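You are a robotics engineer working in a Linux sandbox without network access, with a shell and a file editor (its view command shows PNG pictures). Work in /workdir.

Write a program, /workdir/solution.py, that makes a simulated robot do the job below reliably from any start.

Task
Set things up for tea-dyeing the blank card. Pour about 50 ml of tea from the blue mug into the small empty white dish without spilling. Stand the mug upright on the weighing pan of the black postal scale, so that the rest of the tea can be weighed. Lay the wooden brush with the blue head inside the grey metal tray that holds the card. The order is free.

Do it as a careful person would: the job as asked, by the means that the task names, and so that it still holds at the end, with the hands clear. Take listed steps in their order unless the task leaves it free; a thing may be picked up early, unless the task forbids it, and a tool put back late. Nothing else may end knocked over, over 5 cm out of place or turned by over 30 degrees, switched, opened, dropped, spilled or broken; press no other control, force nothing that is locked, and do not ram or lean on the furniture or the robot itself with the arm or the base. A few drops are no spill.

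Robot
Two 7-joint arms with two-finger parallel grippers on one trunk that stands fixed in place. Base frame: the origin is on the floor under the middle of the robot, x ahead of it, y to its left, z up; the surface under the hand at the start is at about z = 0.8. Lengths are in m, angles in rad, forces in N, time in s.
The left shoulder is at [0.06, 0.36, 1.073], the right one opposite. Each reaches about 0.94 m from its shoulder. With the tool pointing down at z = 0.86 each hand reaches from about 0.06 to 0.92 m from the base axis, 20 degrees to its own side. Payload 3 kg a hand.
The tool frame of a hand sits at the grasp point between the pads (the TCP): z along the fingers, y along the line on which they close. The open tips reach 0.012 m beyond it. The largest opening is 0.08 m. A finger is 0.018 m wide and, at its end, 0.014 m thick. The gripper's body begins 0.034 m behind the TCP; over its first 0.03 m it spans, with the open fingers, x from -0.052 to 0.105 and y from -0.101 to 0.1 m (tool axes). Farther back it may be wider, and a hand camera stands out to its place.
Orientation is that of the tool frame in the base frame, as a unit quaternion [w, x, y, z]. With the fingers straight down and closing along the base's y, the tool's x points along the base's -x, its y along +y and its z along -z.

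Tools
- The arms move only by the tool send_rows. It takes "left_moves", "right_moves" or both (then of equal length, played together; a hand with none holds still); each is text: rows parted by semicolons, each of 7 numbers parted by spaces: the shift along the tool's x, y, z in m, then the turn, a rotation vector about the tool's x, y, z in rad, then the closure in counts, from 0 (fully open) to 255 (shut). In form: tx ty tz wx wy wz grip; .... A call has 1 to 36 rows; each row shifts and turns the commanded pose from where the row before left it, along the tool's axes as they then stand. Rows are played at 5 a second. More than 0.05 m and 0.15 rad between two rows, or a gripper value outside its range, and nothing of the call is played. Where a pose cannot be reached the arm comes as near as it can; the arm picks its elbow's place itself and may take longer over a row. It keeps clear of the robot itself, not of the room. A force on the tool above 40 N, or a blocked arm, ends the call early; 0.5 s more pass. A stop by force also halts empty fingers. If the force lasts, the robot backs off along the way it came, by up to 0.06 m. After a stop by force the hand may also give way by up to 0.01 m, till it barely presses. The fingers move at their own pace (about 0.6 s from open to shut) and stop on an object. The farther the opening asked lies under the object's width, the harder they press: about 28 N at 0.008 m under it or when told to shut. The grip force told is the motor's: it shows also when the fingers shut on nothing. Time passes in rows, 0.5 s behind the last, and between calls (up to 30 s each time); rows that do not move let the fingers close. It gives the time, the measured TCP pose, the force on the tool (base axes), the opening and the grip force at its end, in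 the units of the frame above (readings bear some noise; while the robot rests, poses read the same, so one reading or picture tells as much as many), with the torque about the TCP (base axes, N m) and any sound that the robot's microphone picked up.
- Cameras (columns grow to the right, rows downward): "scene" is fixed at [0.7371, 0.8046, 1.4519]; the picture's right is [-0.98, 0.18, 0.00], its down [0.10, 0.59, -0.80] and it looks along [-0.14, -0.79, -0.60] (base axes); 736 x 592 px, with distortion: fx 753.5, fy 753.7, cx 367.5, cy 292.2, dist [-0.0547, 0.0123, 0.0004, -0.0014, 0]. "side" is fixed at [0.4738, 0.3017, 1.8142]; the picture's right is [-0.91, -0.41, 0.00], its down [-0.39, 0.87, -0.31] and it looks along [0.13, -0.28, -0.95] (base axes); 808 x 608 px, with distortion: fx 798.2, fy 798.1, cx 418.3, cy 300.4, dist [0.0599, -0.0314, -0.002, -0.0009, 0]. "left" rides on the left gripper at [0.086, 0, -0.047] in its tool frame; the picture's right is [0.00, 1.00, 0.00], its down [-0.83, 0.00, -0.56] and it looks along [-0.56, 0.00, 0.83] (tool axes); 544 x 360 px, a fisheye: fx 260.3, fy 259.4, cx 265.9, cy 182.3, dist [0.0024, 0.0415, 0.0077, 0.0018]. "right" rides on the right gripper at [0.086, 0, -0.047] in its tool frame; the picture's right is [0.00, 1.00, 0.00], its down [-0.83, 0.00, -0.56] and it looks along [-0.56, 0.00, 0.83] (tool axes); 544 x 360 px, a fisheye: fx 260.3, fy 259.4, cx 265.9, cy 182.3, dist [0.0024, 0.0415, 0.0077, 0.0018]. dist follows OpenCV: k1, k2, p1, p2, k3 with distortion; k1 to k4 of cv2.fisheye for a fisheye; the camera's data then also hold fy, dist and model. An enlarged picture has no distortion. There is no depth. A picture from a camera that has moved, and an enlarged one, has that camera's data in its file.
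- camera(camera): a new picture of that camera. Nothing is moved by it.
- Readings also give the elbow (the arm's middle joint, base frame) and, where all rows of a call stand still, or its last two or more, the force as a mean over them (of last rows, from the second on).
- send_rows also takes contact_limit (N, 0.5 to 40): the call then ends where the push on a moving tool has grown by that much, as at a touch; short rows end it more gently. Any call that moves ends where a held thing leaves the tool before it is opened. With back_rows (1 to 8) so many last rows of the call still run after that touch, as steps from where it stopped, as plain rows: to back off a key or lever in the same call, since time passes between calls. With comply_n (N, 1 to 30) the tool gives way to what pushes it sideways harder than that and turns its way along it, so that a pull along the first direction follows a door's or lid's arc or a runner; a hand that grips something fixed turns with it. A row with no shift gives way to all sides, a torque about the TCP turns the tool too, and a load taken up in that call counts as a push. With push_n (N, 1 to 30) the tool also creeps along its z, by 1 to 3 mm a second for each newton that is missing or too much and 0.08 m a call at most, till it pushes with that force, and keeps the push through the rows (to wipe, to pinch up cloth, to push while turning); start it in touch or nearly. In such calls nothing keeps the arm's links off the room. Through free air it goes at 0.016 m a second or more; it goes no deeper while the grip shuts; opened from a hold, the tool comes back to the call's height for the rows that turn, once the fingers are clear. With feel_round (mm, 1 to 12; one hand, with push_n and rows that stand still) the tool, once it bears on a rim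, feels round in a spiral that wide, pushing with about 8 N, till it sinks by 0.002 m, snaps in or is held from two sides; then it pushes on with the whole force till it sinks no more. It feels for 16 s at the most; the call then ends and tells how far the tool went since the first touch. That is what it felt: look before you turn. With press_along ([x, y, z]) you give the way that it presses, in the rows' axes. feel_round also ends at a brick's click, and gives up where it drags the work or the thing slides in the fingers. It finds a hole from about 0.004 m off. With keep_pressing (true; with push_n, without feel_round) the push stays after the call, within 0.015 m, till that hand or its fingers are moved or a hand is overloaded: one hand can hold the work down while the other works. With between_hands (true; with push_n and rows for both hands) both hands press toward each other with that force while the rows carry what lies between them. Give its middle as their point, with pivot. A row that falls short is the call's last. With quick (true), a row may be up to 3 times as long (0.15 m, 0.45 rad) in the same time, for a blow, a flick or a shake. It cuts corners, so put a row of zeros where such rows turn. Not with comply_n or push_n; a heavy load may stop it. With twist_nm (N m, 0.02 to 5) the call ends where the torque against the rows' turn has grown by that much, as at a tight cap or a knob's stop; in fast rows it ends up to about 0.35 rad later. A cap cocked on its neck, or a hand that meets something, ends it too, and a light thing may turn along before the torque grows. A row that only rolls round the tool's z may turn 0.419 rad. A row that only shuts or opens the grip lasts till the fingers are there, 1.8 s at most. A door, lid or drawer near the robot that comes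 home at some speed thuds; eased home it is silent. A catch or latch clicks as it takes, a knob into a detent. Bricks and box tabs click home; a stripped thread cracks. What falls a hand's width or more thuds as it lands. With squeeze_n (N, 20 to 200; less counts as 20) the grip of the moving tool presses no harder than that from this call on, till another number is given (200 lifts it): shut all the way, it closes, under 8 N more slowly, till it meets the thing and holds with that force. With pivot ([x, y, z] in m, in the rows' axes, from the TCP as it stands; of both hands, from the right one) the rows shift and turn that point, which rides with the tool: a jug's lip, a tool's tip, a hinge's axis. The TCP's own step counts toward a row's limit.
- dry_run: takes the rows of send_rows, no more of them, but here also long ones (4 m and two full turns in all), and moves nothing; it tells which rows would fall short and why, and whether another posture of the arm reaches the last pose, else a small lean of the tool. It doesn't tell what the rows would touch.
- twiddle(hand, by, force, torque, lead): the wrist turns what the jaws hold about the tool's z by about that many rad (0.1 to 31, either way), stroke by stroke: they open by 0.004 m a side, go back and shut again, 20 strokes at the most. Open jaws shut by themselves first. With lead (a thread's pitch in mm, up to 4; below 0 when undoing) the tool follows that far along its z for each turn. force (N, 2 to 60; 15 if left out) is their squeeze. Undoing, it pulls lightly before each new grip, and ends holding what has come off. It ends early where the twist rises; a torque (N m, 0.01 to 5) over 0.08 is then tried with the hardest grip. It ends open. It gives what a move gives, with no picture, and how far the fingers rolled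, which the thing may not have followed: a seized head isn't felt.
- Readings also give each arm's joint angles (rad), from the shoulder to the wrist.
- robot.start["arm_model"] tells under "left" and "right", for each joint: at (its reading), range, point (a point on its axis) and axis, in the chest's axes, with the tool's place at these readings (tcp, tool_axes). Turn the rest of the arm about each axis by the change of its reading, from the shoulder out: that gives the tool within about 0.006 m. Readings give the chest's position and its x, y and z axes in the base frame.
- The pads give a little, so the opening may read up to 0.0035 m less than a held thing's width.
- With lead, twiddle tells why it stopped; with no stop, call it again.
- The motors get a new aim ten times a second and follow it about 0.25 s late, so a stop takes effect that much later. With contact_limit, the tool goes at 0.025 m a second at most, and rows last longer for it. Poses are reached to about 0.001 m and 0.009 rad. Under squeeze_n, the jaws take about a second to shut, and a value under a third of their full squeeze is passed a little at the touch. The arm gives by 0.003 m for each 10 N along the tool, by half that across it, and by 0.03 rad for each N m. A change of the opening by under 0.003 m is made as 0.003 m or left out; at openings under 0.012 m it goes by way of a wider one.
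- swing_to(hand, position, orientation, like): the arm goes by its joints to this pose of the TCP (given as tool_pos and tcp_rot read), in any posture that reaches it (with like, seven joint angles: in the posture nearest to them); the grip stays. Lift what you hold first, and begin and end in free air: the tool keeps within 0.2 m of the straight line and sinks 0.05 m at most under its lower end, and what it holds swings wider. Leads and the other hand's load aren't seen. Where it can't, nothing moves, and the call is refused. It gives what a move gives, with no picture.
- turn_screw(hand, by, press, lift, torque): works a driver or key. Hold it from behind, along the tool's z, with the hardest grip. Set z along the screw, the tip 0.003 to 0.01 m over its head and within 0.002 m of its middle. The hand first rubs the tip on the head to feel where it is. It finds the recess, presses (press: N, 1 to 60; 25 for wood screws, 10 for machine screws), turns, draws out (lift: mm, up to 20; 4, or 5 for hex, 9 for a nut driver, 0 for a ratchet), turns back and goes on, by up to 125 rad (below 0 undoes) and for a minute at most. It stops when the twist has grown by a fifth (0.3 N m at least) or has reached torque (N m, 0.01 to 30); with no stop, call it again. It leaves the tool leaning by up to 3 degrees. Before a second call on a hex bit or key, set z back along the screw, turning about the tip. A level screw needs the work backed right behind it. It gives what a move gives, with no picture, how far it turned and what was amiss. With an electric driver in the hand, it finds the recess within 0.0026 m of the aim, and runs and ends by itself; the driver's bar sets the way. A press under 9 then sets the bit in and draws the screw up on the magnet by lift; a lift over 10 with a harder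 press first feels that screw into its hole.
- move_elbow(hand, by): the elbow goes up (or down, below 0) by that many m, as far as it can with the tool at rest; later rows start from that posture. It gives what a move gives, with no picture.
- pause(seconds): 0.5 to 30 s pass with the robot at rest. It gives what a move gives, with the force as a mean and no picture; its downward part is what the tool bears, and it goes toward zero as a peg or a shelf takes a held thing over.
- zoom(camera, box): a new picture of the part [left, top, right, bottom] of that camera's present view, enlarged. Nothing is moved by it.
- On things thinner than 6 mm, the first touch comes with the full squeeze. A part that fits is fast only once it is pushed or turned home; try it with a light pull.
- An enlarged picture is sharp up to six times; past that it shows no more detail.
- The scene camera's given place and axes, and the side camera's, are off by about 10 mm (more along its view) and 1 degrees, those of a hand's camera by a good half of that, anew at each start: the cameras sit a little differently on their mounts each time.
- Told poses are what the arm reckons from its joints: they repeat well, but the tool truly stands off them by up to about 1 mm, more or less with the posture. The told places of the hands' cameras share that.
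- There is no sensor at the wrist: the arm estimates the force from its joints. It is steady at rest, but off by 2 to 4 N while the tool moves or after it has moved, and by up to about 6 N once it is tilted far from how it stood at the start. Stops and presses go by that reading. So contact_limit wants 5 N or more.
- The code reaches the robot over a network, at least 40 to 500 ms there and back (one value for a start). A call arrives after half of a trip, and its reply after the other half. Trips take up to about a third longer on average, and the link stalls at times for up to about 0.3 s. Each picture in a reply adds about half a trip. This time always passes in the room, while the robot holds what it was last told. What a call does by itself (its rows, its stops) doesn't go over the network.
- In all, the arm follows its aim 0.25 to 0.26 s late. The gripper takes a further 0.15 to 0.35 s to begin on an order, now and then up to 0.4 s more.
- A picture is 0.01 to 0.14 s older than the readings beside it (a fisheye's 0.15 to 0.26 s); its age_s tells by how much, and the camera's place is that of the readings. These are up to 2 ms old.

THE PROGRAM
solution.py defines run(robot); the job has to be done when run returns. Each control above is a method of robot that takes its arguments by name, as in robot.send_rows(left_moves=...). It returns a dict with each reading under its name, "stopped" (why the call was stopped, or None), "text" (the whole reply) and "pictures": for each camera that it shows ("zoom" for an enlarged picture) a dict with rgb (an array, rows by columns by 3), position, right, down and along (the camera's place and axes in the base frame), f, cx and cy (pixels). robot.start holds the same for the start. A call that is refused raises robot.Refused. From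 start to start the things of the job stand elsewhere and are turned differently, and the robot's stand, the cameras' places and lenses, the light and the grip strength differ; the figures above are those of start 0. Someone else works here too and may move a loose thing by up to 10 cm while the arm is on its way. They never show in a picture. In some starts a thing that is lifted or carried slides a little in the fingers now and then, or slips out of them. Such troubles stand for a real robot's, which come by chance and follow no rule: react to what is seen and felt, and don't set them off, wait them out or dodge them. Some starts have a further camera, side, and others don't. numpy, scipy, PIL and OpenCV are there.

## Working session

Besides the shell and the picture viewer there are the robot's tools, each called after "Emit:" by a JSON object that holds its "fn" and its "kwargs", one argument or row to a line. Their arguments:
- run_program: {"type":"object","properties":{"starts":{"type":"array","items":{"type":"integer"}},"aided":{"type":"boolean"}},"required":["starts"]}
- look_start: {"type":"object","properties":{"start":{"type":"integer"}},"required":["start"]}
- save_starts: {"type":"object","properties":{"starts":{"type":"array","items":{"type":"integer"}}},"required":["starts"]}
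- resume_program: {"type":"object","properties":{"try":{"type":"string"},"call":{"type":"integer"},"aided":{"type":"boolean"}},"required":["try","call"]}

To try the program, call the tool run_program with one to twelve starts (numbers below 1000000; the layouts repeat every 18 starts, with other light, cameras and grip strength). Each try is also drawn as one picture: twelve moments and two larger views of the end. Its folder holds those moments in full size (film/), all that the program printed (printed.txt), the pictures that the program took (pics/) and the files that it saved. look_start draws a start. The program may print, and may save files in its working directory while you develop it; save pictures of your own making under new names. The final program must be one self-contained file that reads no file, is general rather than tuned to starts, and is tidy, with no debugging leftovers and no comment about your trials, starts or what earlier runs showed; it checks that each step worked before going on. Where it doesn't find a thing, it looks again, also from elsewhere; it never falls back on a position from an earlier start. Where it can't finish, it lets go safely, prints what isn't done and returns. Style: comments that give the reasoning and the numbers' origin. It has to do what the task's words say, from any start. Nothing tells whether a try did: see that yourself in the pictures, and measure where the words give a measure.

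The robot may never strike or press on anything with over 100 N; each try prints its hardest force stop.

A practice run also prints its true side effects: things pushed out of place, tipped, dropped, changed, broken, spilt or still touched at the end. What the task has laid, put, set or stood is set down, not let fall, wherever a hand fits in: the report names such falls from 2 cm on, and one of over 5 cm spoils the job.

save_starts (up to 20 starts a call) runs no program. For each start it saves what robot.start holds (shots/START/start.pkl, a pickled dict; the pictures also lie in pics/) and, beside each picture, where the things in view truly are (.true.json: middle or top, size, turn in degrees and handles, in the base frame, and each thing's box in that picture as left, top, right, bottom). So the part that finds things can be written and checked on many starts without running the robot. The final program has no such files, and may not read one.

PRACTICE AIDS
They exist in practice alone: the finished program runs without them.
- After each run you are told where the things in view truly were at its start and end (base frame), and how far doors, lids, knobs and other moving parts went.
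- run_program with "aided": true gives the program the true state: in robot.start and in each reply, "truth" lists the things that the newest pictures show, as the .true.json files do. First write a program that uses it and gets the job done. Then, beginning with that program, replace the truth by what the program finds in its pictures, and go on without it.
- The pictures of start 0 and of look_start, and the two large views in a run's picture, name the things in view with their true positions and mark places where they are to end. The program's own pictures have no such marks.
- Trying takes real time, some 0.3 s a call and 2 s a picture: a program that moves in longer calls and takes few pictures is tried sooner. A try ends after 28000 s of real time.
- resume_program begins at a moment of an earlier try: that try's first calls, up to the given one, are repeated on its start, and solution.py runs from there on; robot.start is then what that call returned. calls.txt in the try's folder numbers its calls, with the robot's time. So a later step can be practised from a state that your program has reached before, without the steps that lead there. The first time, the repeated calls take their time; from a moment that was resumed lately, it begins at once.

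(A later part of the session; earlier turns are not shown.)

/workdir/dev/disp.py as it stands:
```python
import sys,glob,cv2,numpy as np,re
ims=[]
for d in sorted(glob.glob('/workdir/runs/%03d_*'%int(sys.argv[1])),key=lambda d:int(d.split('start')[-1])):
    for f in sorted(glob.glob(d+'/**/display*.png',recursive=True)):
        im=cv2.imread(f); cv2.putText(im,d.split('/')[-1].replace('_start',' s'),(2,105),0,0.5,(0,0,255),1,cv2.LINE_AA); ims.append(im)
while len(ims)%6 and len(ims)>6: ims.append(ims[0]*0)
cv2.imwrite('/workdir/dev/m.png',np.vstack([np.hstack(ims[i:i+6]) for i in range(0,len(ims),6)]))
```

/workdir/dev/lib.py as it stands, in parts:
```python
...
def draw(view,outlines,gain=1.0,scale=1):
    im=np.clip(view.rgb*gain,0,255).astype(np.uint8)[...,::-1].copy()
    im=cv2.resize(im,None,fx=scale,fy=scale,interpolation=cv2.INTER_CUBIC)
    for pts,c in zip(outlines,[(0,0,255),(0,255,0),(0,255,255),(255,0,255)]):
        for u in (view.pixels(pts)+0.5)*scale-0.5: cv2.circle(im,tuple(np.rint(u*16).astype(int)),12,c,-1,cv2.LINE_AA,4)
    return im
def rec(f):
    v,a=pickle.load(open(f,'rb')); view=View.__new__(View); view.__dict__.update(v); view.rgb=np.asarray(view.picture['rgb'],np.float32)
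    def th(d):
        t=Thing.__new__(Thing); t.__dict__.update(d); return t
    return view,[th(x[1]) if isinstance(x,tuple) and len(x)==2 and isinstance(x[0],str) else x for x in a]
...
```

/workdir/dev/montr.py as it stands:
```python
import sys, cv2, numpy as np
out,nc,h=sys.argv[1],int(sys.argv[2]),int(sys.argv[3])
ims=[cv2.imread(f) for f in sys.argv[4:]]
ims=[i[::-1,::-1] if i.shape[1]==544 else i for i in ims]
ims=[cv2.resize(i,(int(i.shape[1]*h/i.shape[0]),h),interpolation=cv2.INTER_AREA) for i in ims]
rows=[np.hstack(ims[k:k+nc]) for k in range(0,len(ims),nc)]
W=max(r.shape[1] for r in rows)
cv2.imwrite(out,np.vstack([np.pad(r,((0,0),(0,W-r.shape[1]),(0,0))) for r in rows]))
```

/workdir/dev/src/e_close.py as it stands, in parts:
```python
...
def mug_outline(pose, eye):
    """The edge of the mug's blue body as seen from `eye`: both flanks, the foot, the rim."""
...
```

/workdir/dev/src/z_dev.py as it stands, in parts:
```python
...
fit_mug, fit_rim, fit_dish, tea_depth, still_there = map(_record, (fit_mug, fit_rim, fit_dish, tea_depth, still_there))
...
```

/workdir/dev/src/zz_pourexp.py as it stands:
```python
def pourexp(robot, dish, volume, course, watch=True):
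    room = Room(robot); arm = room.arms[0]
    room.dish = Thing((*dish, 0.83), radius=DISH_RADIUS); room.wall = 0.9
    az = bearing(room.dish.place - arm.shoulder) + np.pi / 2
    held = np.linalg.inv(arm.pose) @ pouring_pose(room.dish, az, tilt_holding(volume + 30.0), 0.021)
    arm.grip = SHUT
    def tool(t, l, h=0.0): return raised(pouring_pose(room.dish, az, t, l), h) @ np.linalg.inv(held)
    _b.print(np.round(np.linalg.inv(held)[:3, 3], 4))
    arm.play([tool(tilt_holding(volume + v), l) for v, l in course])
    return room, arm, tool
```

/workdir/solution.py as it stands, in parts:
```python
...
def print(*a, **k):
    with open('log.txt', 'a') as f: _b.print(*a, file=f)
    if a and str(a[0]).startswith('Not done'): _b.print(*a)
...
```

Emit:
{"fn": "run_program", "kwargs": {
  "starts": [1805,1806,1807,1808,1809,1810,1811]
}}

```text
start 1805: the program ran to its end; ended at 135 s after 79 calls; force stops 0; side effects: none; picture: runs/015_start1805/film.png
truly, at the start (base frame, m): mug middle [0.732, 0.075, 0.847], turned 96.0 degrees; dye dish middle [0.48, 0.136, 0.815], turned -90.0 degrees; postal scale pan top [0.528, 0.276, 0.818], turned -90.0 degrees; paste brush middle [0.728, -0.109, 0.806], turned 9.0 degrees; dyeing tray top [0.51, -0.044, 0.802], turned -90.0 degrees; spray bottle trigger middle [0.73, -0.264, 0.98], turned to -0.0 degrees (shut 0.0, open 20.0); dyeing tray middle [0.51, -0.044, 0.807], turned -90.0 degrees; blank dyeing card middle [0.51, -0.044, 0.802], turned -87.0 degrees; postal scale middle [0.51, 0.276, 0.809], turned -90.0 degrees; postal scale tare button middle [0.424, 0.221, 0.819], slid to -0.0 (shut 0.0, open 0.002); wax pellet middle [0.529, 0.401, 0.805], turned -39.0 degrees; wax pellet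 middle [0.551, 0.404, 0.805], turned 29.0 degrees; spray bottle middle [0.73, -0.295, 0.912], turned -90.0 degrees; wax pellet middle [0.531, 0.423, 0.805], turned -56.0 degrees; wax pellet middle [0.569, 0.406, 0.805], turned 97.0 degrees; wax pellet middle [0.549, 0.424, 0.805], turned 12.0 degrees
truly, at the end (base frame, m): mug middle [0.514, 0.285, 0.865], turned 138.0 degrees; dye dish middle [0.48, 0.136, 0.815], turned -90.0 degrees; postal scale pan top [0.528, 0.276, 0.818], turned -90.0 degrees; paste brush middle [0.507, -0.047, 0.808], turned 65.0 degrees; dyeing tray top [0.51, -0.044, 0.802], turned -90.0 degrees; bee seal die middle [0.45, 0.51, 0.844], turned -90.0 degrees; sponge middle [0.49, -0.35, 0.816]; wax pellet middle [0.533, 0.442, 0.805], turned -73.0 degrees; wax pellet middle [0.531, 0.423, 0.805], turned -56.0 degrees; wax pellet middle [0.534, 0.457, 0.805], turned -90.0 degrees; wax pellet middle [0.529, 0.401, 0.805], turned -39.0 degrees; wax pellet middle [0.547, 0.454, 0.805], turned -22.0 degrees; wax pellet middle [0.547, 0.439, 0.805], turned -5.0 degrees; wax pellet middle [0.549, 0.424, 0.805], turned 12.0 degrees; wax pellet tray middle [0.55, 0.43, 0.806], turned -90.0 degrees; wax pellet middle [0.551, 0.404, 0.805], turned 29.0 degrees
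truly, parts that move: spray bottle trigger turns from 0 (shut) to 20 (open) degrees: -0 at the start, -0 to -0 on the way, -0 at the end; postal scale tare button slides from 0 (shut) to 2 (open) mm: -0 at the start, -0 to -0 on the way, -0 at the end; right supply cupboard door turns from 0 (shut) to 108 (open) degrees: 0 at the start, 0 to 0 on the way, 0 at the end

start 1806: the program ran to its end; ended at 224 s after 143 calls; force stops 0; side effects: tea mug tipped; spilled 179 ml or g; something was spilt; picture: runs/015_start1806/film.png
truly, at the start (base frame, m): mug middle [0.813, -0.008, 0.847], turned -162.0 degrees; dye dish middle [0.53, 0.018, 0.815], turned -90.0 degrees; postal scale pan top [0.578, 0.158, 0.818], turned -90.0 degrees; paste brush middle [0.764, -0.216, 0.806], turned -57.0 degrees; dyeing tray top [0.56, -0.162, 0.802], turned -90.0 degrees; spray bottle trigger middle [0.78, -0.382, 0.98], turned to -0.0 degrees (shut 0.0, open 20.0); postal scale tare button middle [0.474, 0.103, 0.819], slid to -0.0 (shut 0.0, open 0.002); postal scale middle [0.56, 0.158, 0.809], turned -90.0 degrees; sponge middle [0.54, -0.35, 0.816]; spray bottle middle [0.78, -0.412, 0.912], turned -90.0 degrees; dyeing tray middle [0.56, -0.162, 0.807], turned -90.0 degrees; blank dyeing card middle [0.56, -0.162, 0.802], turned -87.0 degrees; wax pellet middle [0.579, 0.401, 0.805], turned -39.0 degrees; wax pellet middle [0.601, 0.404, 0.805], turned 29.0 degrees; wax pellet middle [0.581, 0.423, 0.805], turned -56.0 degrees; wax pellet middle [0.619, 0.406, 0.805], turned 97.0 degrees
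truly, at the end (base frame, m): mug middle [0.578, 0.141, 0.849], turned -157.0 degrees; dye dish middle [0.53, 0.018, 0.815], turned -90.0 degrees; postal scale pan top [0.578, 0.158, 0.818], turned -90.0 degrees; paste brush middle [0.566, -0.161, 0.808], turned 63.0 degrees; dyeing tray top [0.56, -0.162, 0.802], turned -90.0 degrees; bee seal die middle [0.5, 0.51, 0.844], turned -90.0 degrees; sponge middle [0.54, -0.35, 0.816]; wax pellet middle [0.581, 0.423, 0.805], turned -56.0 degrees; wax pellet middle [0.583, 0.442, 0.805], turned -73.0 degrees; wax pellet middle [0.584, 0.457, 0.805], turned -90.0 degrees; wax pellet middle [0.579, 0.401, 0.805], turned -39.0 degrees; stone tile middle [0.51, 0.62, 0.804], turned -90.0 degrees; wax pellet middle [0.597, 0.454, 0.805], turned -22.0 degrees; wax pellet middle [0.597, 0.439, 0.805], turned -5.0 degrees; wax pellet middle [0.599, 0.424, 0.805], turned 12.0 degrees; wax pellet tray middle [0.6, 0.43, 0.806], turned -90.0 degrees
truly, parts that move: spray bottle trigger turns from 0 (shut) to 20 (open) degrees: -0 at the start, -0 to -0 on the way, -0 at the end; postal scale tare button slides from 0 (shut) to 2 (open) mm: -0 at the start, -0 to -0 on the way, -0 at the end; right supply cupboard door turns from 0 (shut) to 108 (open) degrees: 0 at the start, 0 to 0 on the way, 0 at the end
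Not done: not found: mug

start 1807: the program ran to its end; ended at 141 s after 84 calls; force stops 0; side effects: none; picture: runs/015_start1807/film.png
truly, at the start (base frame, m): mug middle [0.782, 0.076, 0.847], turned 79.0 degrees; dye dish middle [0.554, 0.13, 0.815], turned -90.0 degrees; postal scale pan top [0.602, 0.27, 0.818], turned -90.0 degrees; paste brush middle [0.788, -0.117, 0.806], turned 120.0 degrees; dyeing tray top [0.584, -0.05, 0.802], turned -90.0 degrees; postal scale middle [0.584, 0.27, 0.809], turned -90.0 degrees; postal scale tare button middle [0.498, 0.215, 0.819], slid to -0.0 (shut 0.0, open 0.002); wax pellet middle [0.579, 0.451, 0.805], turned -39.0 degrees; wax pellet middle [0.601, 0.454, 0.805], turned 29.0 degrees; wax pellet middle [0.619, 0.456, 0.805], turned 97.0 degrees; wax pellet middle [0.582, 0.473, 0.805], turned -56.0 degrees; wax pellet middle [0.599, 0.474, 0.805], turned 12.0 degrees; spray bottle trigger middle [0.804, -0.269, 0.98], turned to -0.0 degrees (shut 0.0, open 20.0); wax pellet middle [0.621, 0.472, 0.805], turned 80.0 degrees; wax pellet tray middle [0.6, 0.48, 0.806], turned -90.0 degrees; wax pellet middle [0.597, 0.489, 0.805], turned -5.0 degrees
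truly, at the end (base frame, m): mug middle [0.588, 0.281, 0.865], turned 138.0 degrees; dye dish middle [0.554, 0.13, 0.815], turned -90.0 degrees; postal scale pan top [0.602, 0.27, 0.818], turned -90.0 degrees; paste brush middle [0.581, -0.055, 0.808], turned -115.0 degrees; dyeing tray top [0.584, -0.05, 0.802], turned -90.0 degrees; bee seal die middle [0.5, 0.56, 0.844], turned -90.0 degrees; sponge middle [0.54, -0.3, 0.816]; wax pellet middle [0.579, 0.451, 0.805], turned -39.0 degrees; wax pellet middle [0.582, 0.473, 0.805], turned -56.0 degrees; wax pellet middle [0.583, 0.492, 0.805], turned -73.0 degrees; wax pellet middle [0.584, 0.507, 0.805], turned -90.0 degrees; wax pellet middle [0.599, 0.474, 0.805], turned 12.0 degrees; wax pellet middle [0.597, 0.489, 0.805], turned -5.0 degrees; wax pellet middle [0.601, 0.454, 0.805], turned 29.0 degrees; wax pellet middle [0.597, 0.504, 0.805], turned -22.0 degrees; wax pellet tray middle [0.6, 0.48, 0.806], turned -90.0 degrees
truly, parts that move: postal scale tare button slides from 0 (shut) to 2 (open) mm: -0 at the start, -0 to -0 on the way, -0 at the end; spray bottle trigger turns from 0 (shut) to 20 (open) degrees: -0 at the start, -0 to -0 on the way, -0 at the end; right supply cupboard door turns from 0 (shut) to 108 (open) degrees: 0 at the start, 0 to 0 on the way, 0 at the end

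start 1808: the program ran to its end; ended at 119 s after 77 calls; force stops 0; side effects: none; picture: runs/015_start1808/film.png
truly, at the start (base frame, m): mug middle [0.756, 0.221, 0.847], turned -22.0 degrees; dye dish middle [0.53, 0.129, 0.815], turned -90.0 degrees; postal scale pan top [0.578, 0.269, 0.818], turned -90.0 degrees; paste brush middle [0.6, -0.255, 0.806], turned 178.0 degrees; dyeing tray top [0.679, -0.058, 0.802], turned 2.0 degrees; spray bottle trigger middle [0.78, -0.27, 0.98], turned to -0.0 degrees (shut 0.0, open 20.0); spray bottle middle [0.78, -0.301, 0.912], turned -90.0 degrees; dyeing tray middle [0.679, -0.058, 0.807], turned 2.0 degrees; blank dyeing card middle [0.679, -0.058, 0.802], turned 5.0 degrees; sponge middle [0.54, -0.35, 0.816]; bee seal die middle [0.5, 0.51, 0.844], turned -90.0 degrees; wax pellet middle [0.579, 0.401, 0.805], turned -39.0 degrees; wax pellet middle [0.601, 0.404, 0.805], turned 29.0 degrees; wax pellet middle [0.581, 0.423, 0.805], turned -56.0 degrees; wax pellet middle [0.599, 0.424, 0.805], turned 12.0 degrees; wax pellet middle [0.619, 0.406, 0.805], turned 97.0 degrees
truly, at the end (base frame, m): mug middle [0.591, 0.258, 0.865], turned -35.0 degrees; dye dish middle [0.53, 0.129, 0.815], turned -90.0 degrees; postal scale pan top [0.578, 0.269, 0.818], turned -90.0 degrees; paste brush middle [0.673, -0.056, 0.808], turned 157.0 degrees; dyeing tray top [0.679, -0.058, 0.802], turned 2.0 degrees; bee seal die middle [0.5, 0.51, 0.844], turned -90.0 degrees; sponge middle [0.54, -0.35, 0.816]; wax pellet middle [0.581, 0.423, 0.805], turned -56.0 degrees; wax pellet middle [0.583, 0.442, 0.805], turned -73.0 degrees; wax pellet middle [0.584, 0.457, 0.805], turned -90.0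 degrees; wax pellet middle [0.579, 0.401, 0.805], turned -39.0 degrees; stone tile middle [0.51, 0.62, 0.804], turned -90.0 degrees; wax pellet middle [0.597, 0.454, 0.805], turned -22.0 degrees; wax pellet middle [0.597, 0.439, 0.805], turned -5.0 degrees; wax pellet middle [0.599, 0.424, 0.805], turned 12.0 degrees; wax pellet tray middle [0.6, 0.43, 0.806], turned -90.0 degrees
truly, parts that move: spray bottle trigger turns from 0 (shut) to 20 (open) degrees: -0 at the start, -0 to -0 on the way, -0 at the end; postal scale tare button slides from 0 (shut) to 2 (open) mm: -0 at the start, -0 to -0 on the way, -0 at the end; right supply cupboard door turns from 0 (shut) to 108 (open) degrees: 0 at the start, 0 to 0 on the way, 0 at the end

start 1809: the program ran to its end; ended at 157 s after 77 calls; force stops 0; side effects: none; picture: runs/015_start1809/film.png
truly, at the start (base frame, m): mug middle [0.799, 0.152, 0.847], turned 73.0 degrees; dye dish middle [0.58, 0.144, 0.815], turned -90.0 degrees; postal scale pan top [0.628, 0.284, 0.818], turned -90.0 degrees; paste brush middle [0.769, -0.072, 0.806], turned 78.0 degrees; dyeing tray top [0.621, -0.175, 0.802], turned 88.0 degrees; spray bottle trigger middle [0.83, -0.255, 0.98], turned to -0.0 degrees (shut 0.0, open 20.0); dyeing tray middle [0.621, -0.175, 0.807], turned 88.0 degrees; blank dyeing card middle [0.621, -0.175, 0.802], turned 91.0 degrees; spray bottle middle [0.83, -0.286, 0.912], turned -90.0 degrees; postal scale tare button middle [0.524, 0.229, 0.819], slid to -0.0 (shut 0.0, open 0.002); postal scale middle [0.61, 0.284, 0.809], turned -90.0 degrees; sponge middle [0.59, -0.35, 0.816]; wax pellet middle [0.629, 0.401, 0.805], turned -39.0 degrees; bee seal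 die middle [0.55, 0.51, 0.844], turned -90.0 degrees; wax pellet middle [0.651, 0.404, 0.805], turned 29.0 degrees; wax pellet middle [0.631, 0.423, 0.805], turned -56.0 degrees
truly, at the end (base frame, m): mug middle [0.615, 0.292, 0.865], turned 146.0 degrees; dye dish middle [0.58, 0.144, 0.815], turned -90.0 degrees; postal scale pan top [0.628, 0.284, 0.818], turned -90.0 degrees; paste brush middle [0.623, -0.174, 0.808], turned 63.0 degrees; dyeing tray top [0.621, -0.175, 0.802], turned 88.0 degrees; bee seal die middle [0.55, 0.51, 0.844], turned -90.0 degrees; sponge middle [0.59, -0.35, 0.816]; postal scale tare button middle [0.524, 0.229, 0.819], slid to -0.0 (shut 0.0, open 0.002); stone tile middle [0.56, 0.62, 0.804], turned -90.0 degrees; wax pellet middle [0.631, 0.423, 0.805], turned -56.0 degrees; wax pellet middle [0.633, 0.442, 0.805], turned -73.0 degrees; wax pellet middle [0.634, 0.457, 0.805], turned -90.0 degrees; wax pellet middle [0.629, 0.401, 0.805], turned -39.0 degrees; wax pellet middle [0.647, 0.454, 0.805], turned -22.0 degrees; wax pellet middle [0.647, 0.439, 0.805], turned -5.0 degrees; wax pellet middle [0.649, 0.424, 0.805], turned 12.0 degrees
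truly, parts that move: spray bottle trigger turns from 0 (shut) to 20 (open) degrees: -0 at the start, -0 to -0 on the way, -0 at the end; postal scale tare button slides from 0 (shut) to 2 (open) mm: -0 at the start, -0 to -0 on the way, -0 at the end; right supply cupboard door turns from 0 (shut) to 108 (open) degrees: 0 at the start, 0 to 0 on the way, 0 at the end

start 1810: the program ran to its end; ended at 174 s after 94 calls; force stops 0; side effects: none; picture: runs/015_start1810/film.png
truly, at the start (base frame, m): mug middle [0.707, 0.193, 0.847], turned 79.0 degrees; dye dish middle [0.48, 0.121, 0.815], turned -90.0 degrees; postal scale pan top [0.528, 0.261, 0.818], turned -90.0 degrees; paste brush middle [0.715, -0.083, 0.806], turned 108.0 degrees; dyeing tray top [0.529, -0.166, 0.802], turned -94.0 degrees; wax pellet middle [0.569, 0.406, 0.805], turned 97.0 degrees; postal scale middle [0.51, 0.261, 0.809], turned -90.0 degrees; wax pellet middle [0.551, 0.404, 0.805], turned 29.0 degrees; wax pellet middle [0.571, 0.422, 0.805], turned 80.0 degrees; wax pellet middle [0.529, 0.401, 0.805], turned -39.0 degrees; wax warmer plug middle [0.828, 0.46, 0.93], turned -90.0 degrees; wax pellet middle [0.549, 0.424, 0.805], turned 12.0 degrees; wax pellet middle [0.572, 0.436, 0.805], turned 63.0 degrees; wax pellet middle [0.531, 0.423, 0.805], turned -56.0 degrees; wax pellet tray middle [0.55, 0.43, 0.806], turned -90.0 degrees; paste tin middle [0.74, 0.341, 0.811], turned -90.0 degrees
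truly, at the end (base frame, m): mug middle [0.51, 0.269, 0.865], turned 145.0 degrees; dye dish middle [0.48, 0.121, 0.815], turned -90.0 degrees; postal scale pan top [0.528, 0.261, 0.818], turned -90.0 degrees; paste brush middle [0.526, -0.17, 0.808], turned -119.0 degrees; dyeing tray top [0.529, -0.166, 0.802], turned -94.0 degrees; bee seal die middle [0.45, 0.51, 0.844], turned -90.0 degrees; sponge middle [0.49, -0.35, 0.816]; wax pellet middle [0.533, 0.442, 0.805], turned -73.0 degrees; wax pellet middle [0.531, 0.423, 0.805], turned -56.0 degrees; wax pellet middle [0.534, 0.457, 0.805], turned -90.0 degrees; wax pellet middle [0.529, 0.401, 0.805], turned -39.0 degrees; wax pellet middle [0.547, 0.454, 0.805], turned -22.0 degrees; wax pellet middle [0.547, 0.439, 0.805], turned -5.0 degrees; wax pellet middle [0.549, 0.424, 0.805], turned 12.0 degrees; wax pellet tray middle [0.55, 0.43, 0.806], turned -90.0 degrees; wax pellet middle [0.551, 0.404, 0.805], turned 29.0 degrees
truly, parts that move: postal scale tare button slides from 0 (shut) to 2 (open) mm: -0 at the start, -0 to -0 on the way, -0 at the end; spray bottle trigger turns from 0 (shut) to 20 (open) degrees: -0 at the start, -0 to -0 on the way, -0 at the end; right supply cupboard door turns from 0 (shut) to 108 (open) degrees: 0 at the start, 0 to 0 on the way, 0 at the end

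start 1811: the program ran to its end; ended at 167 s after 109 calls; force stops 0; side effects: none; picture: runs/015_start1811/film.png
truly, at the start (base frame, m): mug middle [0.805, 0.082, 0.847], turned 136.0 degrees; dye dish middle [0.58, 0.046, 0.815], turned -90.0 degrees; postal scale pan top [0.628, 0.186, 0.818], turned -90.0 degrees; paste brush middle [0.865, -0.154, 0.806], turned 117.0 degrees; dyeing tray top [0.646, -0.133, 0.802], turned -168.0 degrees; spray bottle trigger middle [0.83, -0.353, 0.98], turned to -0.0 degrees (shut 0.0, open 20.0); dyeing tray middle [0.646, -0.133, 0.807], turned -168.0 degrees; blank dyeing card middle [0.646, -0.133, 0.802], turned -165.0 degrees; sponge middle [0.59, -0.35, 0.816]; spray bottle middle [0.83, -0.384, 0.912], turned -90.0 degrees; postal scale middle [0.61, 0.186, 0.809], turned -90.0 degrees; postal scale tare button middle [0.524, 0.131, 0.819], slid to -0.0 (shut 0.0, open 0.002); wax pellet middle [0.629, 0.401, 0.805], turned -39.0 degrees; wax pellet middle [0.651, 0.404, 0.805], turned 29.0 degrees; wax pellet middle [0.631, 0.423, 0.805], turned -56.0 degrees; wax pellet middle [0.669, 0.406, 0.805], turned 97.0 degrees
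truly, at the end (base frame, m): mug middle [0.614, 0.197, 0.865], turned 137.0 degrees; dye dish middle [0.58, 0.046, 0.815], turned -90.0 degrees; postal scale pan top [0.628, 0.186, 0.818], turned -90.0 degrees; paste brush middle [0.618, -0.143, 0.808], turned 171.0 degrees; dyeing tray top [0.629, -0.143, 0.802], turned -164.0 degrees; bee seal die middle [0.55, 0.51, 0.844], turned -90.0 degrees; sponge middle [0.59, -0.35, 0.816]; stone tile middle [0.56, 0.62, 0.804], turned -90.0 degrees; wax pellet middle [0.631, 0.423, 0.805], turned -56.0 degrees; wax pellet middle [0.633, 0.442, 0.805], turned -73.0 degrees; wax pellet middle [0.634, 0.457, 0.805], turned -90.0 degrees; wax pellet middle [0.629, 0.401, 0.805], turned -39.0 degrees; wax pellet middle [0.647, 0.454, 0.805], turned -22.0 degrees; wax pellet middle [0.647, 0.439, 0.805], turned -5.0 degrees; wax pellet middle [0.649, 0.424, 0.805], turned 12.0 degrees; wax pellet tray middle [0.65, 0.43, 0.806], turned -90.0 degrees
truly, parts that move: spray bottle trigger turns from 0 (shut) to 20 (open) degrees: -0 at the start, -0 to -0 on the way, -0 at the end; postal scale tare button slides from 0 (shut) to 2 (open) mm: -0 at the start, -0 to -0 on the way, -0 at the end; right supply cupboard door turns from 0 (shut) to 108 (open) degrees: 0 at the start, 0 to 0 on the way, 0 at the end; wax warmer switch turns from 8 (shut) to -8 (open) degrees: 8 at the start, 8 to 8 on the way, 8 at the end
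```

```bash
cd /workdir/runs; cat 015_start1806/log.txt | cut -c1-220; cat 015_start1806/calls.txt | cut -c1-150 | head -70; cd ../dev; python3 disp.py 15
```

```text
dish [0.5269 0.0194 0.83  ] 120 0.61
wall 0.892 scale (0.558 0.156 0) tray (0.556 -0.164 -90) dish (0.527 0.019 0) mug (0.831 -0.007 -164) brush (0.761 -0.216 -57) ['(0.818 -0.462 0)', '(0.540 -0.350 0)']
pinch right 0.83 [0.815 0.027 0.879] [ 0.31  0.14 -0.94]
again mug (array([0.8371, 0.0013, 0.895 ]), -160, 0.7)
rim [ 0.8309 -0.0017  0.8963] 0.98
level 0.0395 0.063
volume 181.0
pinch right 0.5 [0.815 0.033 0.879] [ 0.31  0.14 -0.94]
mugfit [-0.1 -1.3  1.3] [-0.2 -0. ] 43 0.91
mugfit [ 0.3 -1.1  1.3] [-0.2  0.3] 39 0.82
pinched 0.0058
mugfit [-1.   2.1  1. ] [-0.6  1.6] 39 0.82
  held [-37.   -1.3 -16.7] [-2.2 -0.8] 0.0058
dish [0.5314 0.0193 0.83  ] 120 0.72
again dish (array([0.5314, 0.0193, 0.83  ]), 0, 0.58)
mugfit [-0.1  0.7  1.7] [0.3 0.9] 39 0.36
mugfit [-0.2  0.7  3.2] [2. 1.] 39 0.44
  held [-36.7  -2.1 -19.8] [-0.8  2.1] 0.0048
there [ 0.0033  0.0007 -0.0026] 15 59 1.0 0.81
stopped right 41.3 stopped in row 1 (right hand): the force on the tool changed by as much as was asked; the commanded pose now lies on the row's line, as far along as t [0.5484 0.1807 0.9115] [-1.8, -0.6, -4.6]
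set [-0.0002  0.0002  0.0183] [-1.8, -0.6, -4.6]
again scale (array([0.56 , 0.156, 0.818]), 0, 0.71)
mugfit [0.2 0.9 0.9] [ 2.4 -0.5] 39 0.38
stopped right 55.5 stopped in row 1 (right hand): the force on the tool changed by as much as was asked; the commanded pose now lies on the row's line, as far along as t [0.5501 0.1811 0.915 ] [-1.3, -0.6, -0.2]
set [-0.0005  0.0006  0.0218] [-1.3, -0.6, -0.2]
again scale (array([0.56 , 0.156, 0.818]), 0, 0.72)
mugfit [ 0.3  0.4 -4.8] [-15.3   7.8] 39 0.46
  held [-37.6  -3.7 -15.4] [ -7.7 -15.3] 0.0038
stopped right 69.7 stopped in row 1 (right hand): the force on the tool changed by as much as was asked; the commanded pose now lies on the row's line, as far along as t [0.5478 0.1807 0.9211] [-4.0, -0.4, 2.1]
set [-0.001   0.0007  0.0235] [-4.0, -0.4, 2.1]
stopped right 71.0 stopped in row 4 (right hand): the held thing left the tool; the commanded pose is now the measured one [0.5514 0.179  0.9359] [-4.1, -0.1, 2.1]
again scale (array([0.558, 0.156, 0.818]), -180, 0.51)
again mug (array([0.5884, 0.1567, 0.913 ]), -140, 0.84)
rim [0.5851 0.1552 0.9136] 1.0
level 0.0398 0.049
volume 180.1
poured 0.9
pinch right 0.27 [0.572 0.191 0.897] [ 0.09  0.03 -1.  ]
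again mug (array([0.5868, 0.1561, 0.913 ]), -136, 0.81)
rim [0.5848 0.1552 0.914 ] 0.98
level 0.0393 0.059
volume 182.0
pinch right 0.19 [0.569 0.19  0.897] [ 0.09  0.04 -1.  ]
mugfit [ 0.8 -0.1  0.3] [-0.3  0.3] 51 0.9
mugfit [ 0.1 -0.6  1.3] [-0.4  0.2] 49 0.86
pinched 0.0058
stopped right 102.2 stopped in row 8 (right hand): the held thing left the tool; the commanded pose is now the measured one [0.5691 0.1892 0.9568] [-0.6, -0.3, 0.0]
pinch right 0.22 [0.569 0.19  0.897] [ 0.09  0.04 -1.  ]
again mug None
again mug (array([0.6331, 0.156 , 0.913 ]), 156, 0.5)
rim [0.6307 0.1561 0.9233] 0.1
pinch right 0.22 [0.63  0.194 0.897] [ 0.1   0.01 -1.  ]
again mug None
again mug None
dish [0.5281 0.0167 0.83  ] 120 0.63
wall 0.892 scale (0.560 0.156 0) tray (0.556 -0.164 -90) dish (0.528 0.017 0) mug None brush (0.761 -0.215 -56) ['(0.811 -0.449 0)', '(0.538 -0.349 0)']
dish [0.5302 0.0189 0.83  ] 120 0.81
wall 0.892 scale (0.560 0.156 0) tray (0.558 -0.164 -90) dish (0.530 0.019 0) mug None brush (0.762 -0.216 -56) ['(0.805 -0.444 0)', '(0.539 -0.350 0)']
dish [0.5301 0.0187 0.83  ] 120 0.81
wall 0.892 scale (0.560 0.156 0) tray (0.558 -0.164 -90) dish (0.530 0.019 0) mug None brush (0.762 -0.216 -57) ['(0.750 -0.397 0)', '(0.540 -0.350 0)']
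dish [0.5274 0.0168 0.83  ] 120 0.67
wall 0.892 scale (0.560 0.156 0) tray (0.558 -0.164 -90) dish (0.527 0.017 0) mug None brush (0.762 -0.216 -56) ['(0.772 -0.398 0)', '(0.540 -0.350 0)']
dish [0.5274 0.0168 0.83  ] 120 0.68
wall 0.892 scale (0.560 0.156 -2) tray (0.556 -0.164 -90) dish (0.527 0.017 0) mug None brush (0.761 -0.215 -56) ['(0.773 -0.413 0)', '(0.539 -0.350 0)']
dish [0.5308 0.0184 0.83  ] 120 0.78
wall 0.892 scale (0.560 0.156 0) tray (0.556 -0.162 -90) dish (0.531 0.018 0) mug None brush (0.762 -0.215 -57) ['(0.820 -0.452 0)', '(0.539 -0.350 0)']
dish [0.5308 0.0184 0.83  ] 120 0.78
wall 0.892 scale (0.562 0.156 0) tray (0.566 -0.162 88) dish (0.531 0.018 0) mug None brush (0.762 -0.216 -57) ['(0.825 -0.474 0)', '(0.541 -0.349 0)']
Not done: not found: mug
grasp right 0.77 [ 0.754 -0.203  0.812] yaw -57 pitch 0.0 0.042
again brush (array([ 0.7639, -0.2148,  0.808 ]), -57, 1.86)
grasp right 0.66 [ 0.756 -0.202  0.812] yaw -57 pitch 0.0 0.042
stopped right 195.0 stopped in row 8 (right hand): the force on the tool changed by as much as was asked; the commanded pose now lies on the row's line, as far along as t [ 0.7563 -0.2024  0.8124] [0.4, -0.9, 2.0]
touch [ 0.0006 -0.0001 -0.0001] [0.4, -0.9, 2.0]
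up [0.0006 0.0002 0.0012] [0.1, -1.1, 0.5]
shut 0.0163
stopped right 210.4 stopped in row 6 (right hand): the force on the tool changed by as much as was asked; the commanded pose now lies on the row's line, as far along as t [ 0.5601 -0.1752  0.8159] [-0.9, 0.8, 2.3]
lay [0.0009 0.0002 0.0014] 0.0163 [-0.9, 0.8, 2.3]
again tray (array([ 0.556, -0.168,  0.814]), -90, 0.79)
laid (array([ 0.5673, -0.1631,  0.808 ]), 62, 0.0143)
1 2.2 s send_rows
2 3.5 s send_rows
3 3.6 s camera
4 3.7 s camera
5 11.1 s zoom
6 14.6 s send_rows
7 14.7 s dry_run
8 14.8 s dry_run
9 18.3 s send_rows
10 18.4 s camera
11 18.7 s zoom
12 19.3 s dry_run
13 20.9 s send_rows
14 21.0 s camera
15 23.9 s send_rows
16 24.0 s camera
17 25.5 s send_rows
18 27.9 s send_rows
19 28.0 s camera
20 28.4 s dry_run
21 32.9 s send_rows
22 33.0 s camera
23 33.4 s zoom
24 33.7 s dry_run
25 34.1 s dry_run
26 37.8 s send_rows
27 37.9 s camera
28 40.1 s send_rows
29 41.3 s send_rows
30 42.7 s send_rows
31 42.8 s dry_run
32 46.0 s send_rows
33 46.1 s camera
34 49.1 s dry_run
35 52.4 s send_rows
36 52.5 s camera
37 54.4 s send_rows
38 55.5 s send_rows
39 57.0 s send_rows
40 57.1 s dry_run
41 60.3 s send_rows
42 60.4 s camera
43 63.2 s dry_run
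44 66.5 s send_rows
45 66.5 s camera
46 68.5 s send_rows
47 69.7 s send_rows
48 71.0 s send_rows
49 71.2 s dry_run
50 74.4 s send_rows
51 74.5 s camera
52 77.4 s dry_run
53 80.2 s send_rows
54 80.3 s camera
55 81.6 s send_rows
56 83.4 s send_rows
57 85.2 s send_rows
58 85.4 s dry_run
59 88.0 s send_rows
60 88.2 s camera
61 88.4 s zoom
62 88.7 s dry_run
63 90.4 s send_rows
64 90.5 s camera
65 90.6 s zoom
66 90.8 s zoom
67 91.4 s dry_run
68 91.6 s dry_run
69 93.2 s send_rows
70 93.3 s camera
```

View /workdir/dev/m.png

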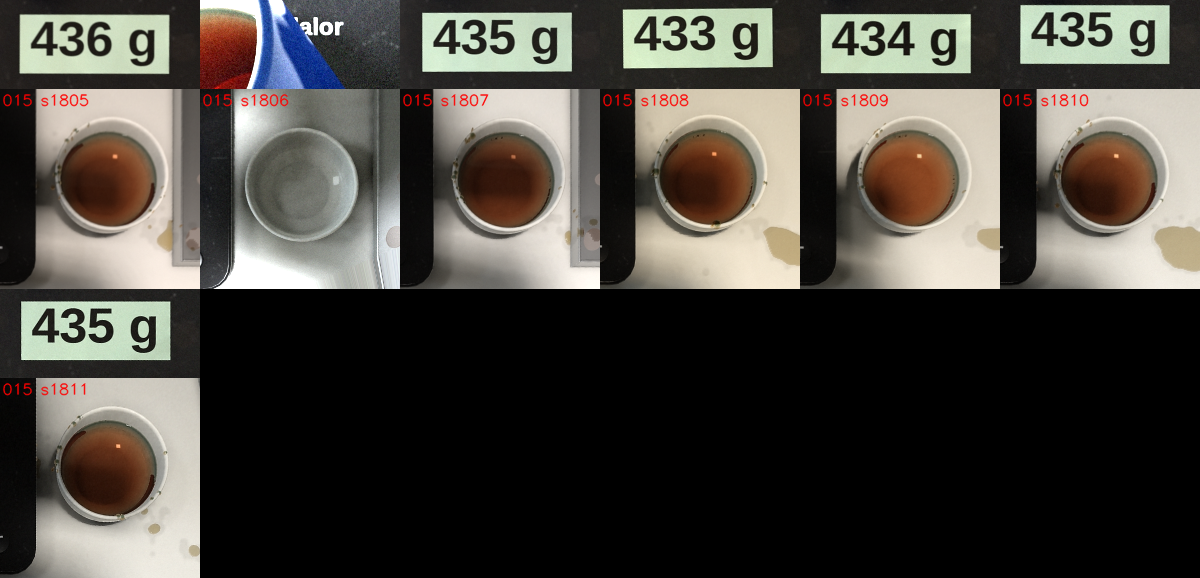

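```bash
cd /workdir/runs/015_start1806; ls pics | grep png | tr '\n' ' '; cd /workdir/dev; cat > t1.py <<'E'
from lib import *
R='/workdir/runs/015_start1806'
fs=sorted(glob.glob(R+'/**/rec*fit_mug.pkl',recursive=True))
ims=[]
for f in fs[1:7]:
    v,a=rec(f)
    p,s=fit_mug(v,*a)
    im=draw(v,[mug_outline(a[0],v.position)[0],mug_outline(p,v.position)[0]])
    ims.append(im[::-1,::-1])
cv2.imwrite('m.png',np.vstack([np.hstack(ims[:3]),np.hstack(ims[3:])]))
E
python3 t1.py; rm -f log.txt
```

```text
000_left.png 000_right.png 000_scene.png 000_side.png 003_left.png 004_right.png 005_zoom.png 012_right.png 013_zoom.png 016_right.png 019_right.png 022_right.png 026_right.png 027_zoom.png 031_right.png 039_right.png 043_right.png 050_right.png 054_right.png 061_right.png 065_right.png 072_right.png 073_zoom.png 076_right.png 078_zoom.png 079_zoom.png 083_right.png 084_zoom.png 088_right.png 090_right.png 101_right.png 104_right.png 105_zoom.png 110_right.png 113_right.png 117_left.png 118_right.png 119_zoom.png 123_left.png 124_right.png 125_zoom.png 127_zoom.png 131_left.png 132_right.png 133_zoom.png 135_zoom.png 139_left.png 140_right.png 141_zoom.png 143_zoom.png 149_right.png 170_right.png 
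```

View /workdir/dev/m.png

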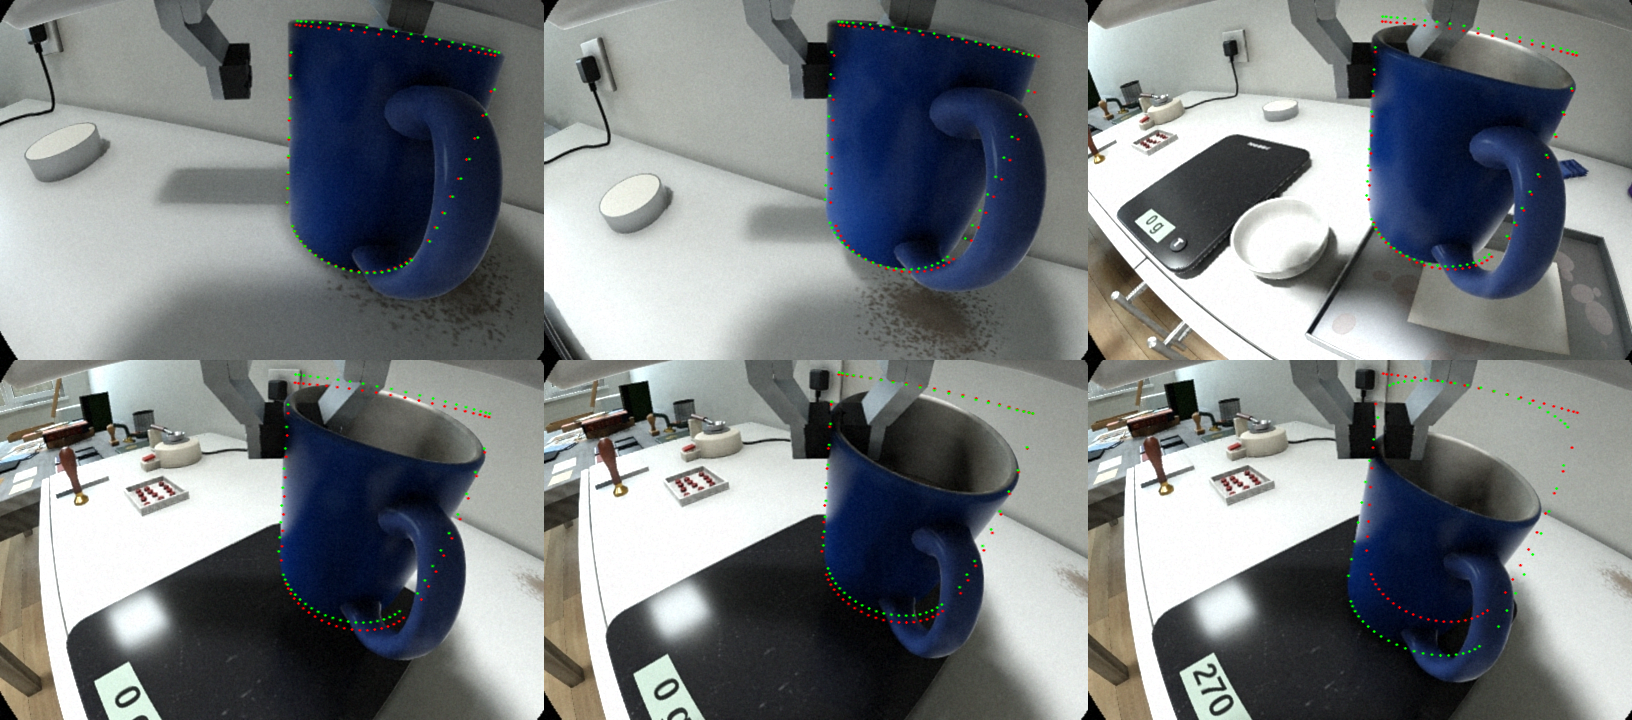

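```bash
cd /workdir/runs/015_start1806; sed -n 70,90p calls.txt; ls; cat pics/022_right.json | head -30; cd /workdir/dev; P=/workdir/runs/015_start1806/pics; python3 montr.py m.png 3 300 $P/090_right.png $P/088_right.png $P/101_right.png $P/104_right.png $P/110_right.png /workdir/runs/015_start1806/film/$(ls /workdir/runs/015_start1806/film | sed -n 6p)
```

```text
70 93.3 s camera
71 93.7 s zoom
72 94.2 s dry_run
73 95.7 s send_rows
74 95.8 s camera
75 98.6 s send_rows
76 98.7 s camera
77 100.2 s send_rows
78 102.2 s send_rows
79 103.4 s send_rows
80 105.2 s send_rows
81 107.0 s send_rows
82 107.5 s dry_run
83 107.6 s dry_run
84 108.8 s send_rows
85 108.9 s camera
86 109.3 s dry_run
87 111.0 s send_rows
88 111.0 s camera
89 111.3 s zoom
90 112.0 s dry_run
calls.txt
display1.png
film
film.png
log.txt
pics
printed.txt
rec01_fit_dish.pkl
rec02_fit_rim.pkl
rec03_tea_depth.pkl
rec04_fit_mug.pkl
rec05_fit_mug.pkl
rec06_fit_mug.pkl
rec07_fit_dish.pkl
rec08_fit_mug.pkl
rec09_fit_mug.pkl
rec10_still_there.pkl
rec11_fit_mug.pkl
rec12_fit_mug.pkl
rec13_fit_rim.pkl
rec14_tea_depth.pkl
rec15_fit_rim.pkl
rec16_tea_depth.pkl
rec17_fit_mug.pkl
rec18_fit_mug.pkl
rec19_fit_rim.pkl
rec20_fit_dish.pkl
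rec21_fit_dish.pkl
rec22_fit_dish.pkl
rec23_fit_dish.pkl
rec24_fit_dish.pkl
rec25_fit_dish.pkl
rec26_fit_dish.pkl
solution.py
{"position": [0.7262, -0.0086, 0.9541], "right": [-0.42, 0.9074, 0.0079], "down": [0.5329, 0.2397, 0.8115], "along": [0.7345, 0.3451, -0.5843], "f": 260.3, "cx": 265.9, "cy": 182.3, "fy": 259.4, "dist": [0.0024, 0.0415, 0.0077, 0.0018], "model": "fisheye", "age_s": 0.216}
```

View /workdir/dev/m.png

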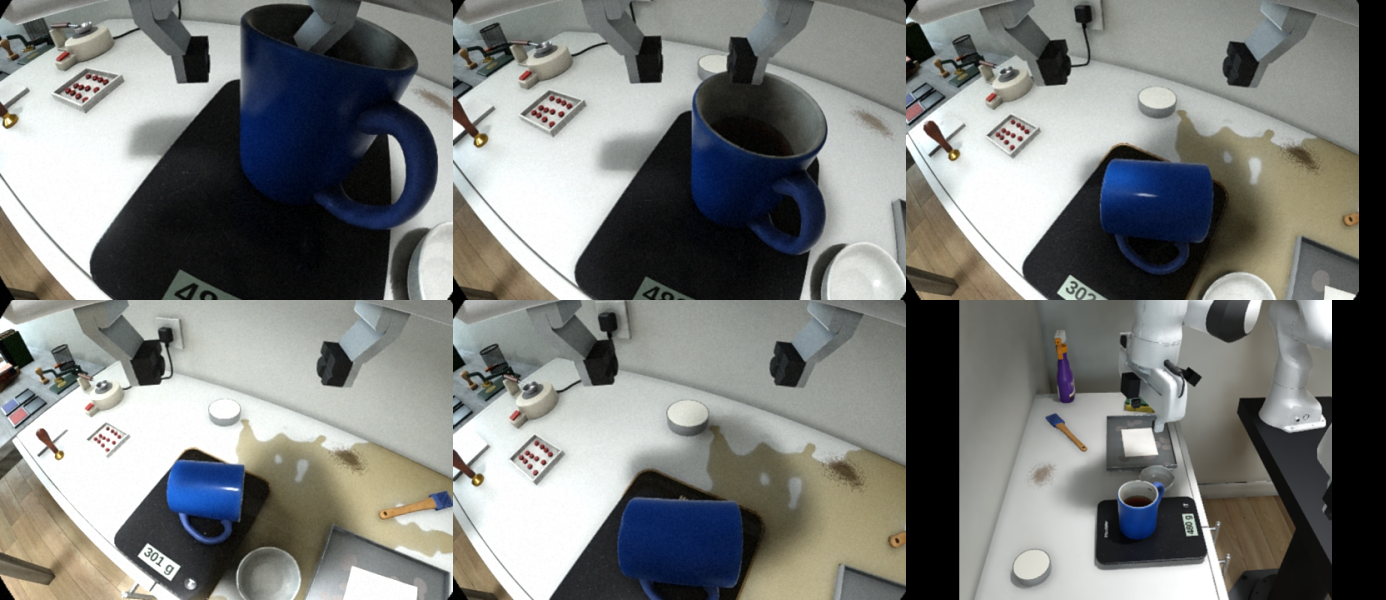

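```bash
cd /workdir/dev; mkdir -p exp; mv src/zz_pourexp.py exp/pourexp.py; cat > exp/slip1.py <<'E'
def run(robot):
    np.set_printoptions(suppress=True, linewidth=200, legacy="1.25")
    _b.print(list(robot.start.keys()))
    _b.print(robot.start['text'][:900])
    def show(r): _b.print(r['t'], np.round(r['right_tool_pos'],4), r['right_grip_width'], r['right_grip_force'], r['right_wrist_force'], r['right_moment'], r['stopped'])
    for k in range(8):
        robot.camera(camera='right')
        show(robot.pause(seconds=4))
    robot.camera(camera='right')
E
cat > x.sh <<'E'
#!/bin/bash
cd /workdir/dev; cat src/[a-z]_*.py exp/$1.py > /workdir/solution.py; shift; for l in "$@"; do echo "$l" >> /workdir/solution.py; done
E
chmod +x x.sh; ./x.sh slip1
```

```text
(no output)
```

Emit:
{"fn": "resume_program", "kwargs": {
  "try": "015_start1806",
  "call": 18
}}

```text
start 1806: the program ran to its end; ended at 66 s after 17 calls; force stops 0; side effects: tea mug is still touched; picture: runs/016_start1806/film.png
truly, at the start (base frame, m): mug middle [0.813, -0.008, 0.847], turned -162.0 degrees; dye dish middle [0.53, 0.018, 0.815], turned -90.0 degrees; postal scale pan top [0.578, 0.158, 0.818], turned -90.0 degrees; paste brush middle [0.764, -0.216, 0.806], turned -57.0 degrees; dyeing tray top [0.56, -0.162, 0.802], turned -90.0 degrees; spray bottle trigger middle [0.78, -0.382, 0.98], turned to -0.0 degrees (shut 0.0, open 20.0); postal scale tare button middle [0.474, 0.103, 0.819], slid to -0.0 (shut 0.0, open 0.002); postal scale middle [0.56, 0.158, 0.809], turned -90.0 degrees; sponge middle [0.54, -0.35, 0.816]; spray bottle middle [0.78, -0.412, 0.912], turned -90.0 degrees; dyeing tray middle [0.56, -0.162, 0.807], turned -90.0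 degrees; blank dyeing card middle [0.56, -0.162, 0.802], turned -87.0 degrees; wax pellet middle [0.579, 0.401, 0.805], turned -39.0 degrees; wax pellet middle [0.601, 0.404, 0.805], turned 29.0 degrees; wax pellet middle [0.581, 0.423, 0.805], turned -56.0 degrees; wax pellet middle [0.619, 0.406, 0.805], turned 97.0 degrees
truly, at the end (base frame, m): mug middle [0.814, -0.006, 0.905], turned -157.0 degrees; dye dish middle [0.53, 0.018, 0.815], turned -90.0 degrees; postal scale pan top [0.578, 0.158, 0.818], turned -90.0 degrees; paste brush middle [0.764, -0.216, 0.806], turned -57.0 degrees; dyeing tray top [0.56, -0.162, 0.802], turned -90.0 degrees; paste tin middle [0.79, 0.238, 0.811], turned -90.0 degrees; bee seal die middle [0.5, 0.51, 0.844], turned -90.0 degrees; postal scale middle [0.56, 0.158, 0.809], turned -90.0 degrees; dyeing tray middle [0.56, -0.162, 0.807], turned -90.0 degrees; blank dyeing card middle [0.56, -0.162, 0.802], turned -87.0 degrees; postal scale tare button middle [0.474, 0.103, 0.819], slid to -0.0 (shut 0.0, open 0.002); wax pellet middle [0.581, 0.423, 0.805], turned -56.0 degrees; wax pellet middle [0.583, 0.442, 0.805], turned -73.0 degrees; wax pellet middle [0.584, 0.457, 0.805], turned -90.0 degrees; wax pellet middle [0.579, 0.401, 0.805], turned -39.0 degrees; stone tile middle [0.51, 0.62, 0.804], turned -90.0 degrees
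truly, parts that move: spray bottle trigger turns from 0 (shut) to 20 (open) degrees: -0 at the start, -0 to -0 on the way, -0 at the end; postal scale tare button slides from 0 (shut) to 2 (open) mm: -0 at the start, -0 to -0 on the way, -0 at the end
['stopped', 'text', 't', 'left_tool_pos', 'left_tcp_rot', 'left_wrist_force', 'left_moment', 'left_grip_width', 'left_grip_force', 'left_joint angles', 'left_elbow', 'right_tool_pos', 'right_tcp_rot', 'right_wrist_force', 'right_moment', 'right_grip_width', 'right_grip_force', 'right_joint angles', 'right_elbow', "right joints allow a turn about the tool's z of", 'chest position', 'chest axes', 'pictures', 'arm_model']
t: 27.9
left_tool_pos: [0.3798, 0.4497, 1.1213]
left_tcp_rot: [0.05, -0.001, 0.999, 0.002]
left_wrist_force: [0.7, -0.9, -0.4]
left_moment: [0.04, -0.08, -0.16]
left_grip_width: 0.08
left_grip_force: 0.2
left_joint angles: [0.03, -0.82, -0.264, 2.658, -0.194, 1.19, -0.096]
left_elbow: [-0.116, 0.387, 1.347]
right_tool_pos: [0.8146, 0.0323, 0.9386]
right_tcp_rot: [0.168, -0.211, 0.962, 0.041]
right_wrist_force: [-2.7, -0.5, -5.4]
right_moment: [0.25, -0.19, -0.37]
right_grip_width: 0.0058
right_grip_force: 29.2
right_joint angles: [0.312, 1.028, 0.309, 0.949, -0.34, 0.855, 0.18]
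right_elbow: [0.348, -0.2402, 1.1689]
right joints allow a turn about the tool's z of: [2.094, -4.014]
chest position: [0.0002, 0.0001, 1.073]
chest axes: [[1.0, 0.0, -0.0001], [0.0, 1.0, 0.0], [0.0001, 0.0, 1.0]]
32.7 [0.8146 0.0323 0.9385] 0.0058 28.8 [-2.6, -0.5, -5.4] [0.25, -0.19, -0.37] None
37.4 [0.8146 0.0323 0.9385] 0.0058 28.9 [-2.6, -0.5, -5.3] [0.26, -0.19, -0.38] None
42.2 [0.8146 0.0323 0.9385] 0.0058 29.3 [-2.6, -0.6, -5.3] [0.26, -0.17, -0.38] None
46.9 [0.8146 0.0323 0.9385] 0.0054 28.8 [-2.5, -0.5, -5.4] [0.26, -0.18, -0.36] None
51.7 [0.8146 0.0323 0.9385] 0.0054 29.2 [-2.5, -0.4, -5.4] [0.24, -0.18, -0.38] None
56.5 [0.8146 0.0323 0.9384] 0.0054 29.1 [-2.6, -0.5, -5.4] [0.25, -0.18, -0.38] None
61.2 [0.8146 0.0323 0.9385] 0.0054 29.5 [-2.6, -0.5, -5.4] [0.25, -0.18, -0.38] None
66.0 [0.8146 0.0323 0.9384] 0.0058 28.8 [-2.6, -0.5, -5.3] [0.25, -0.18, -0.39] None
```

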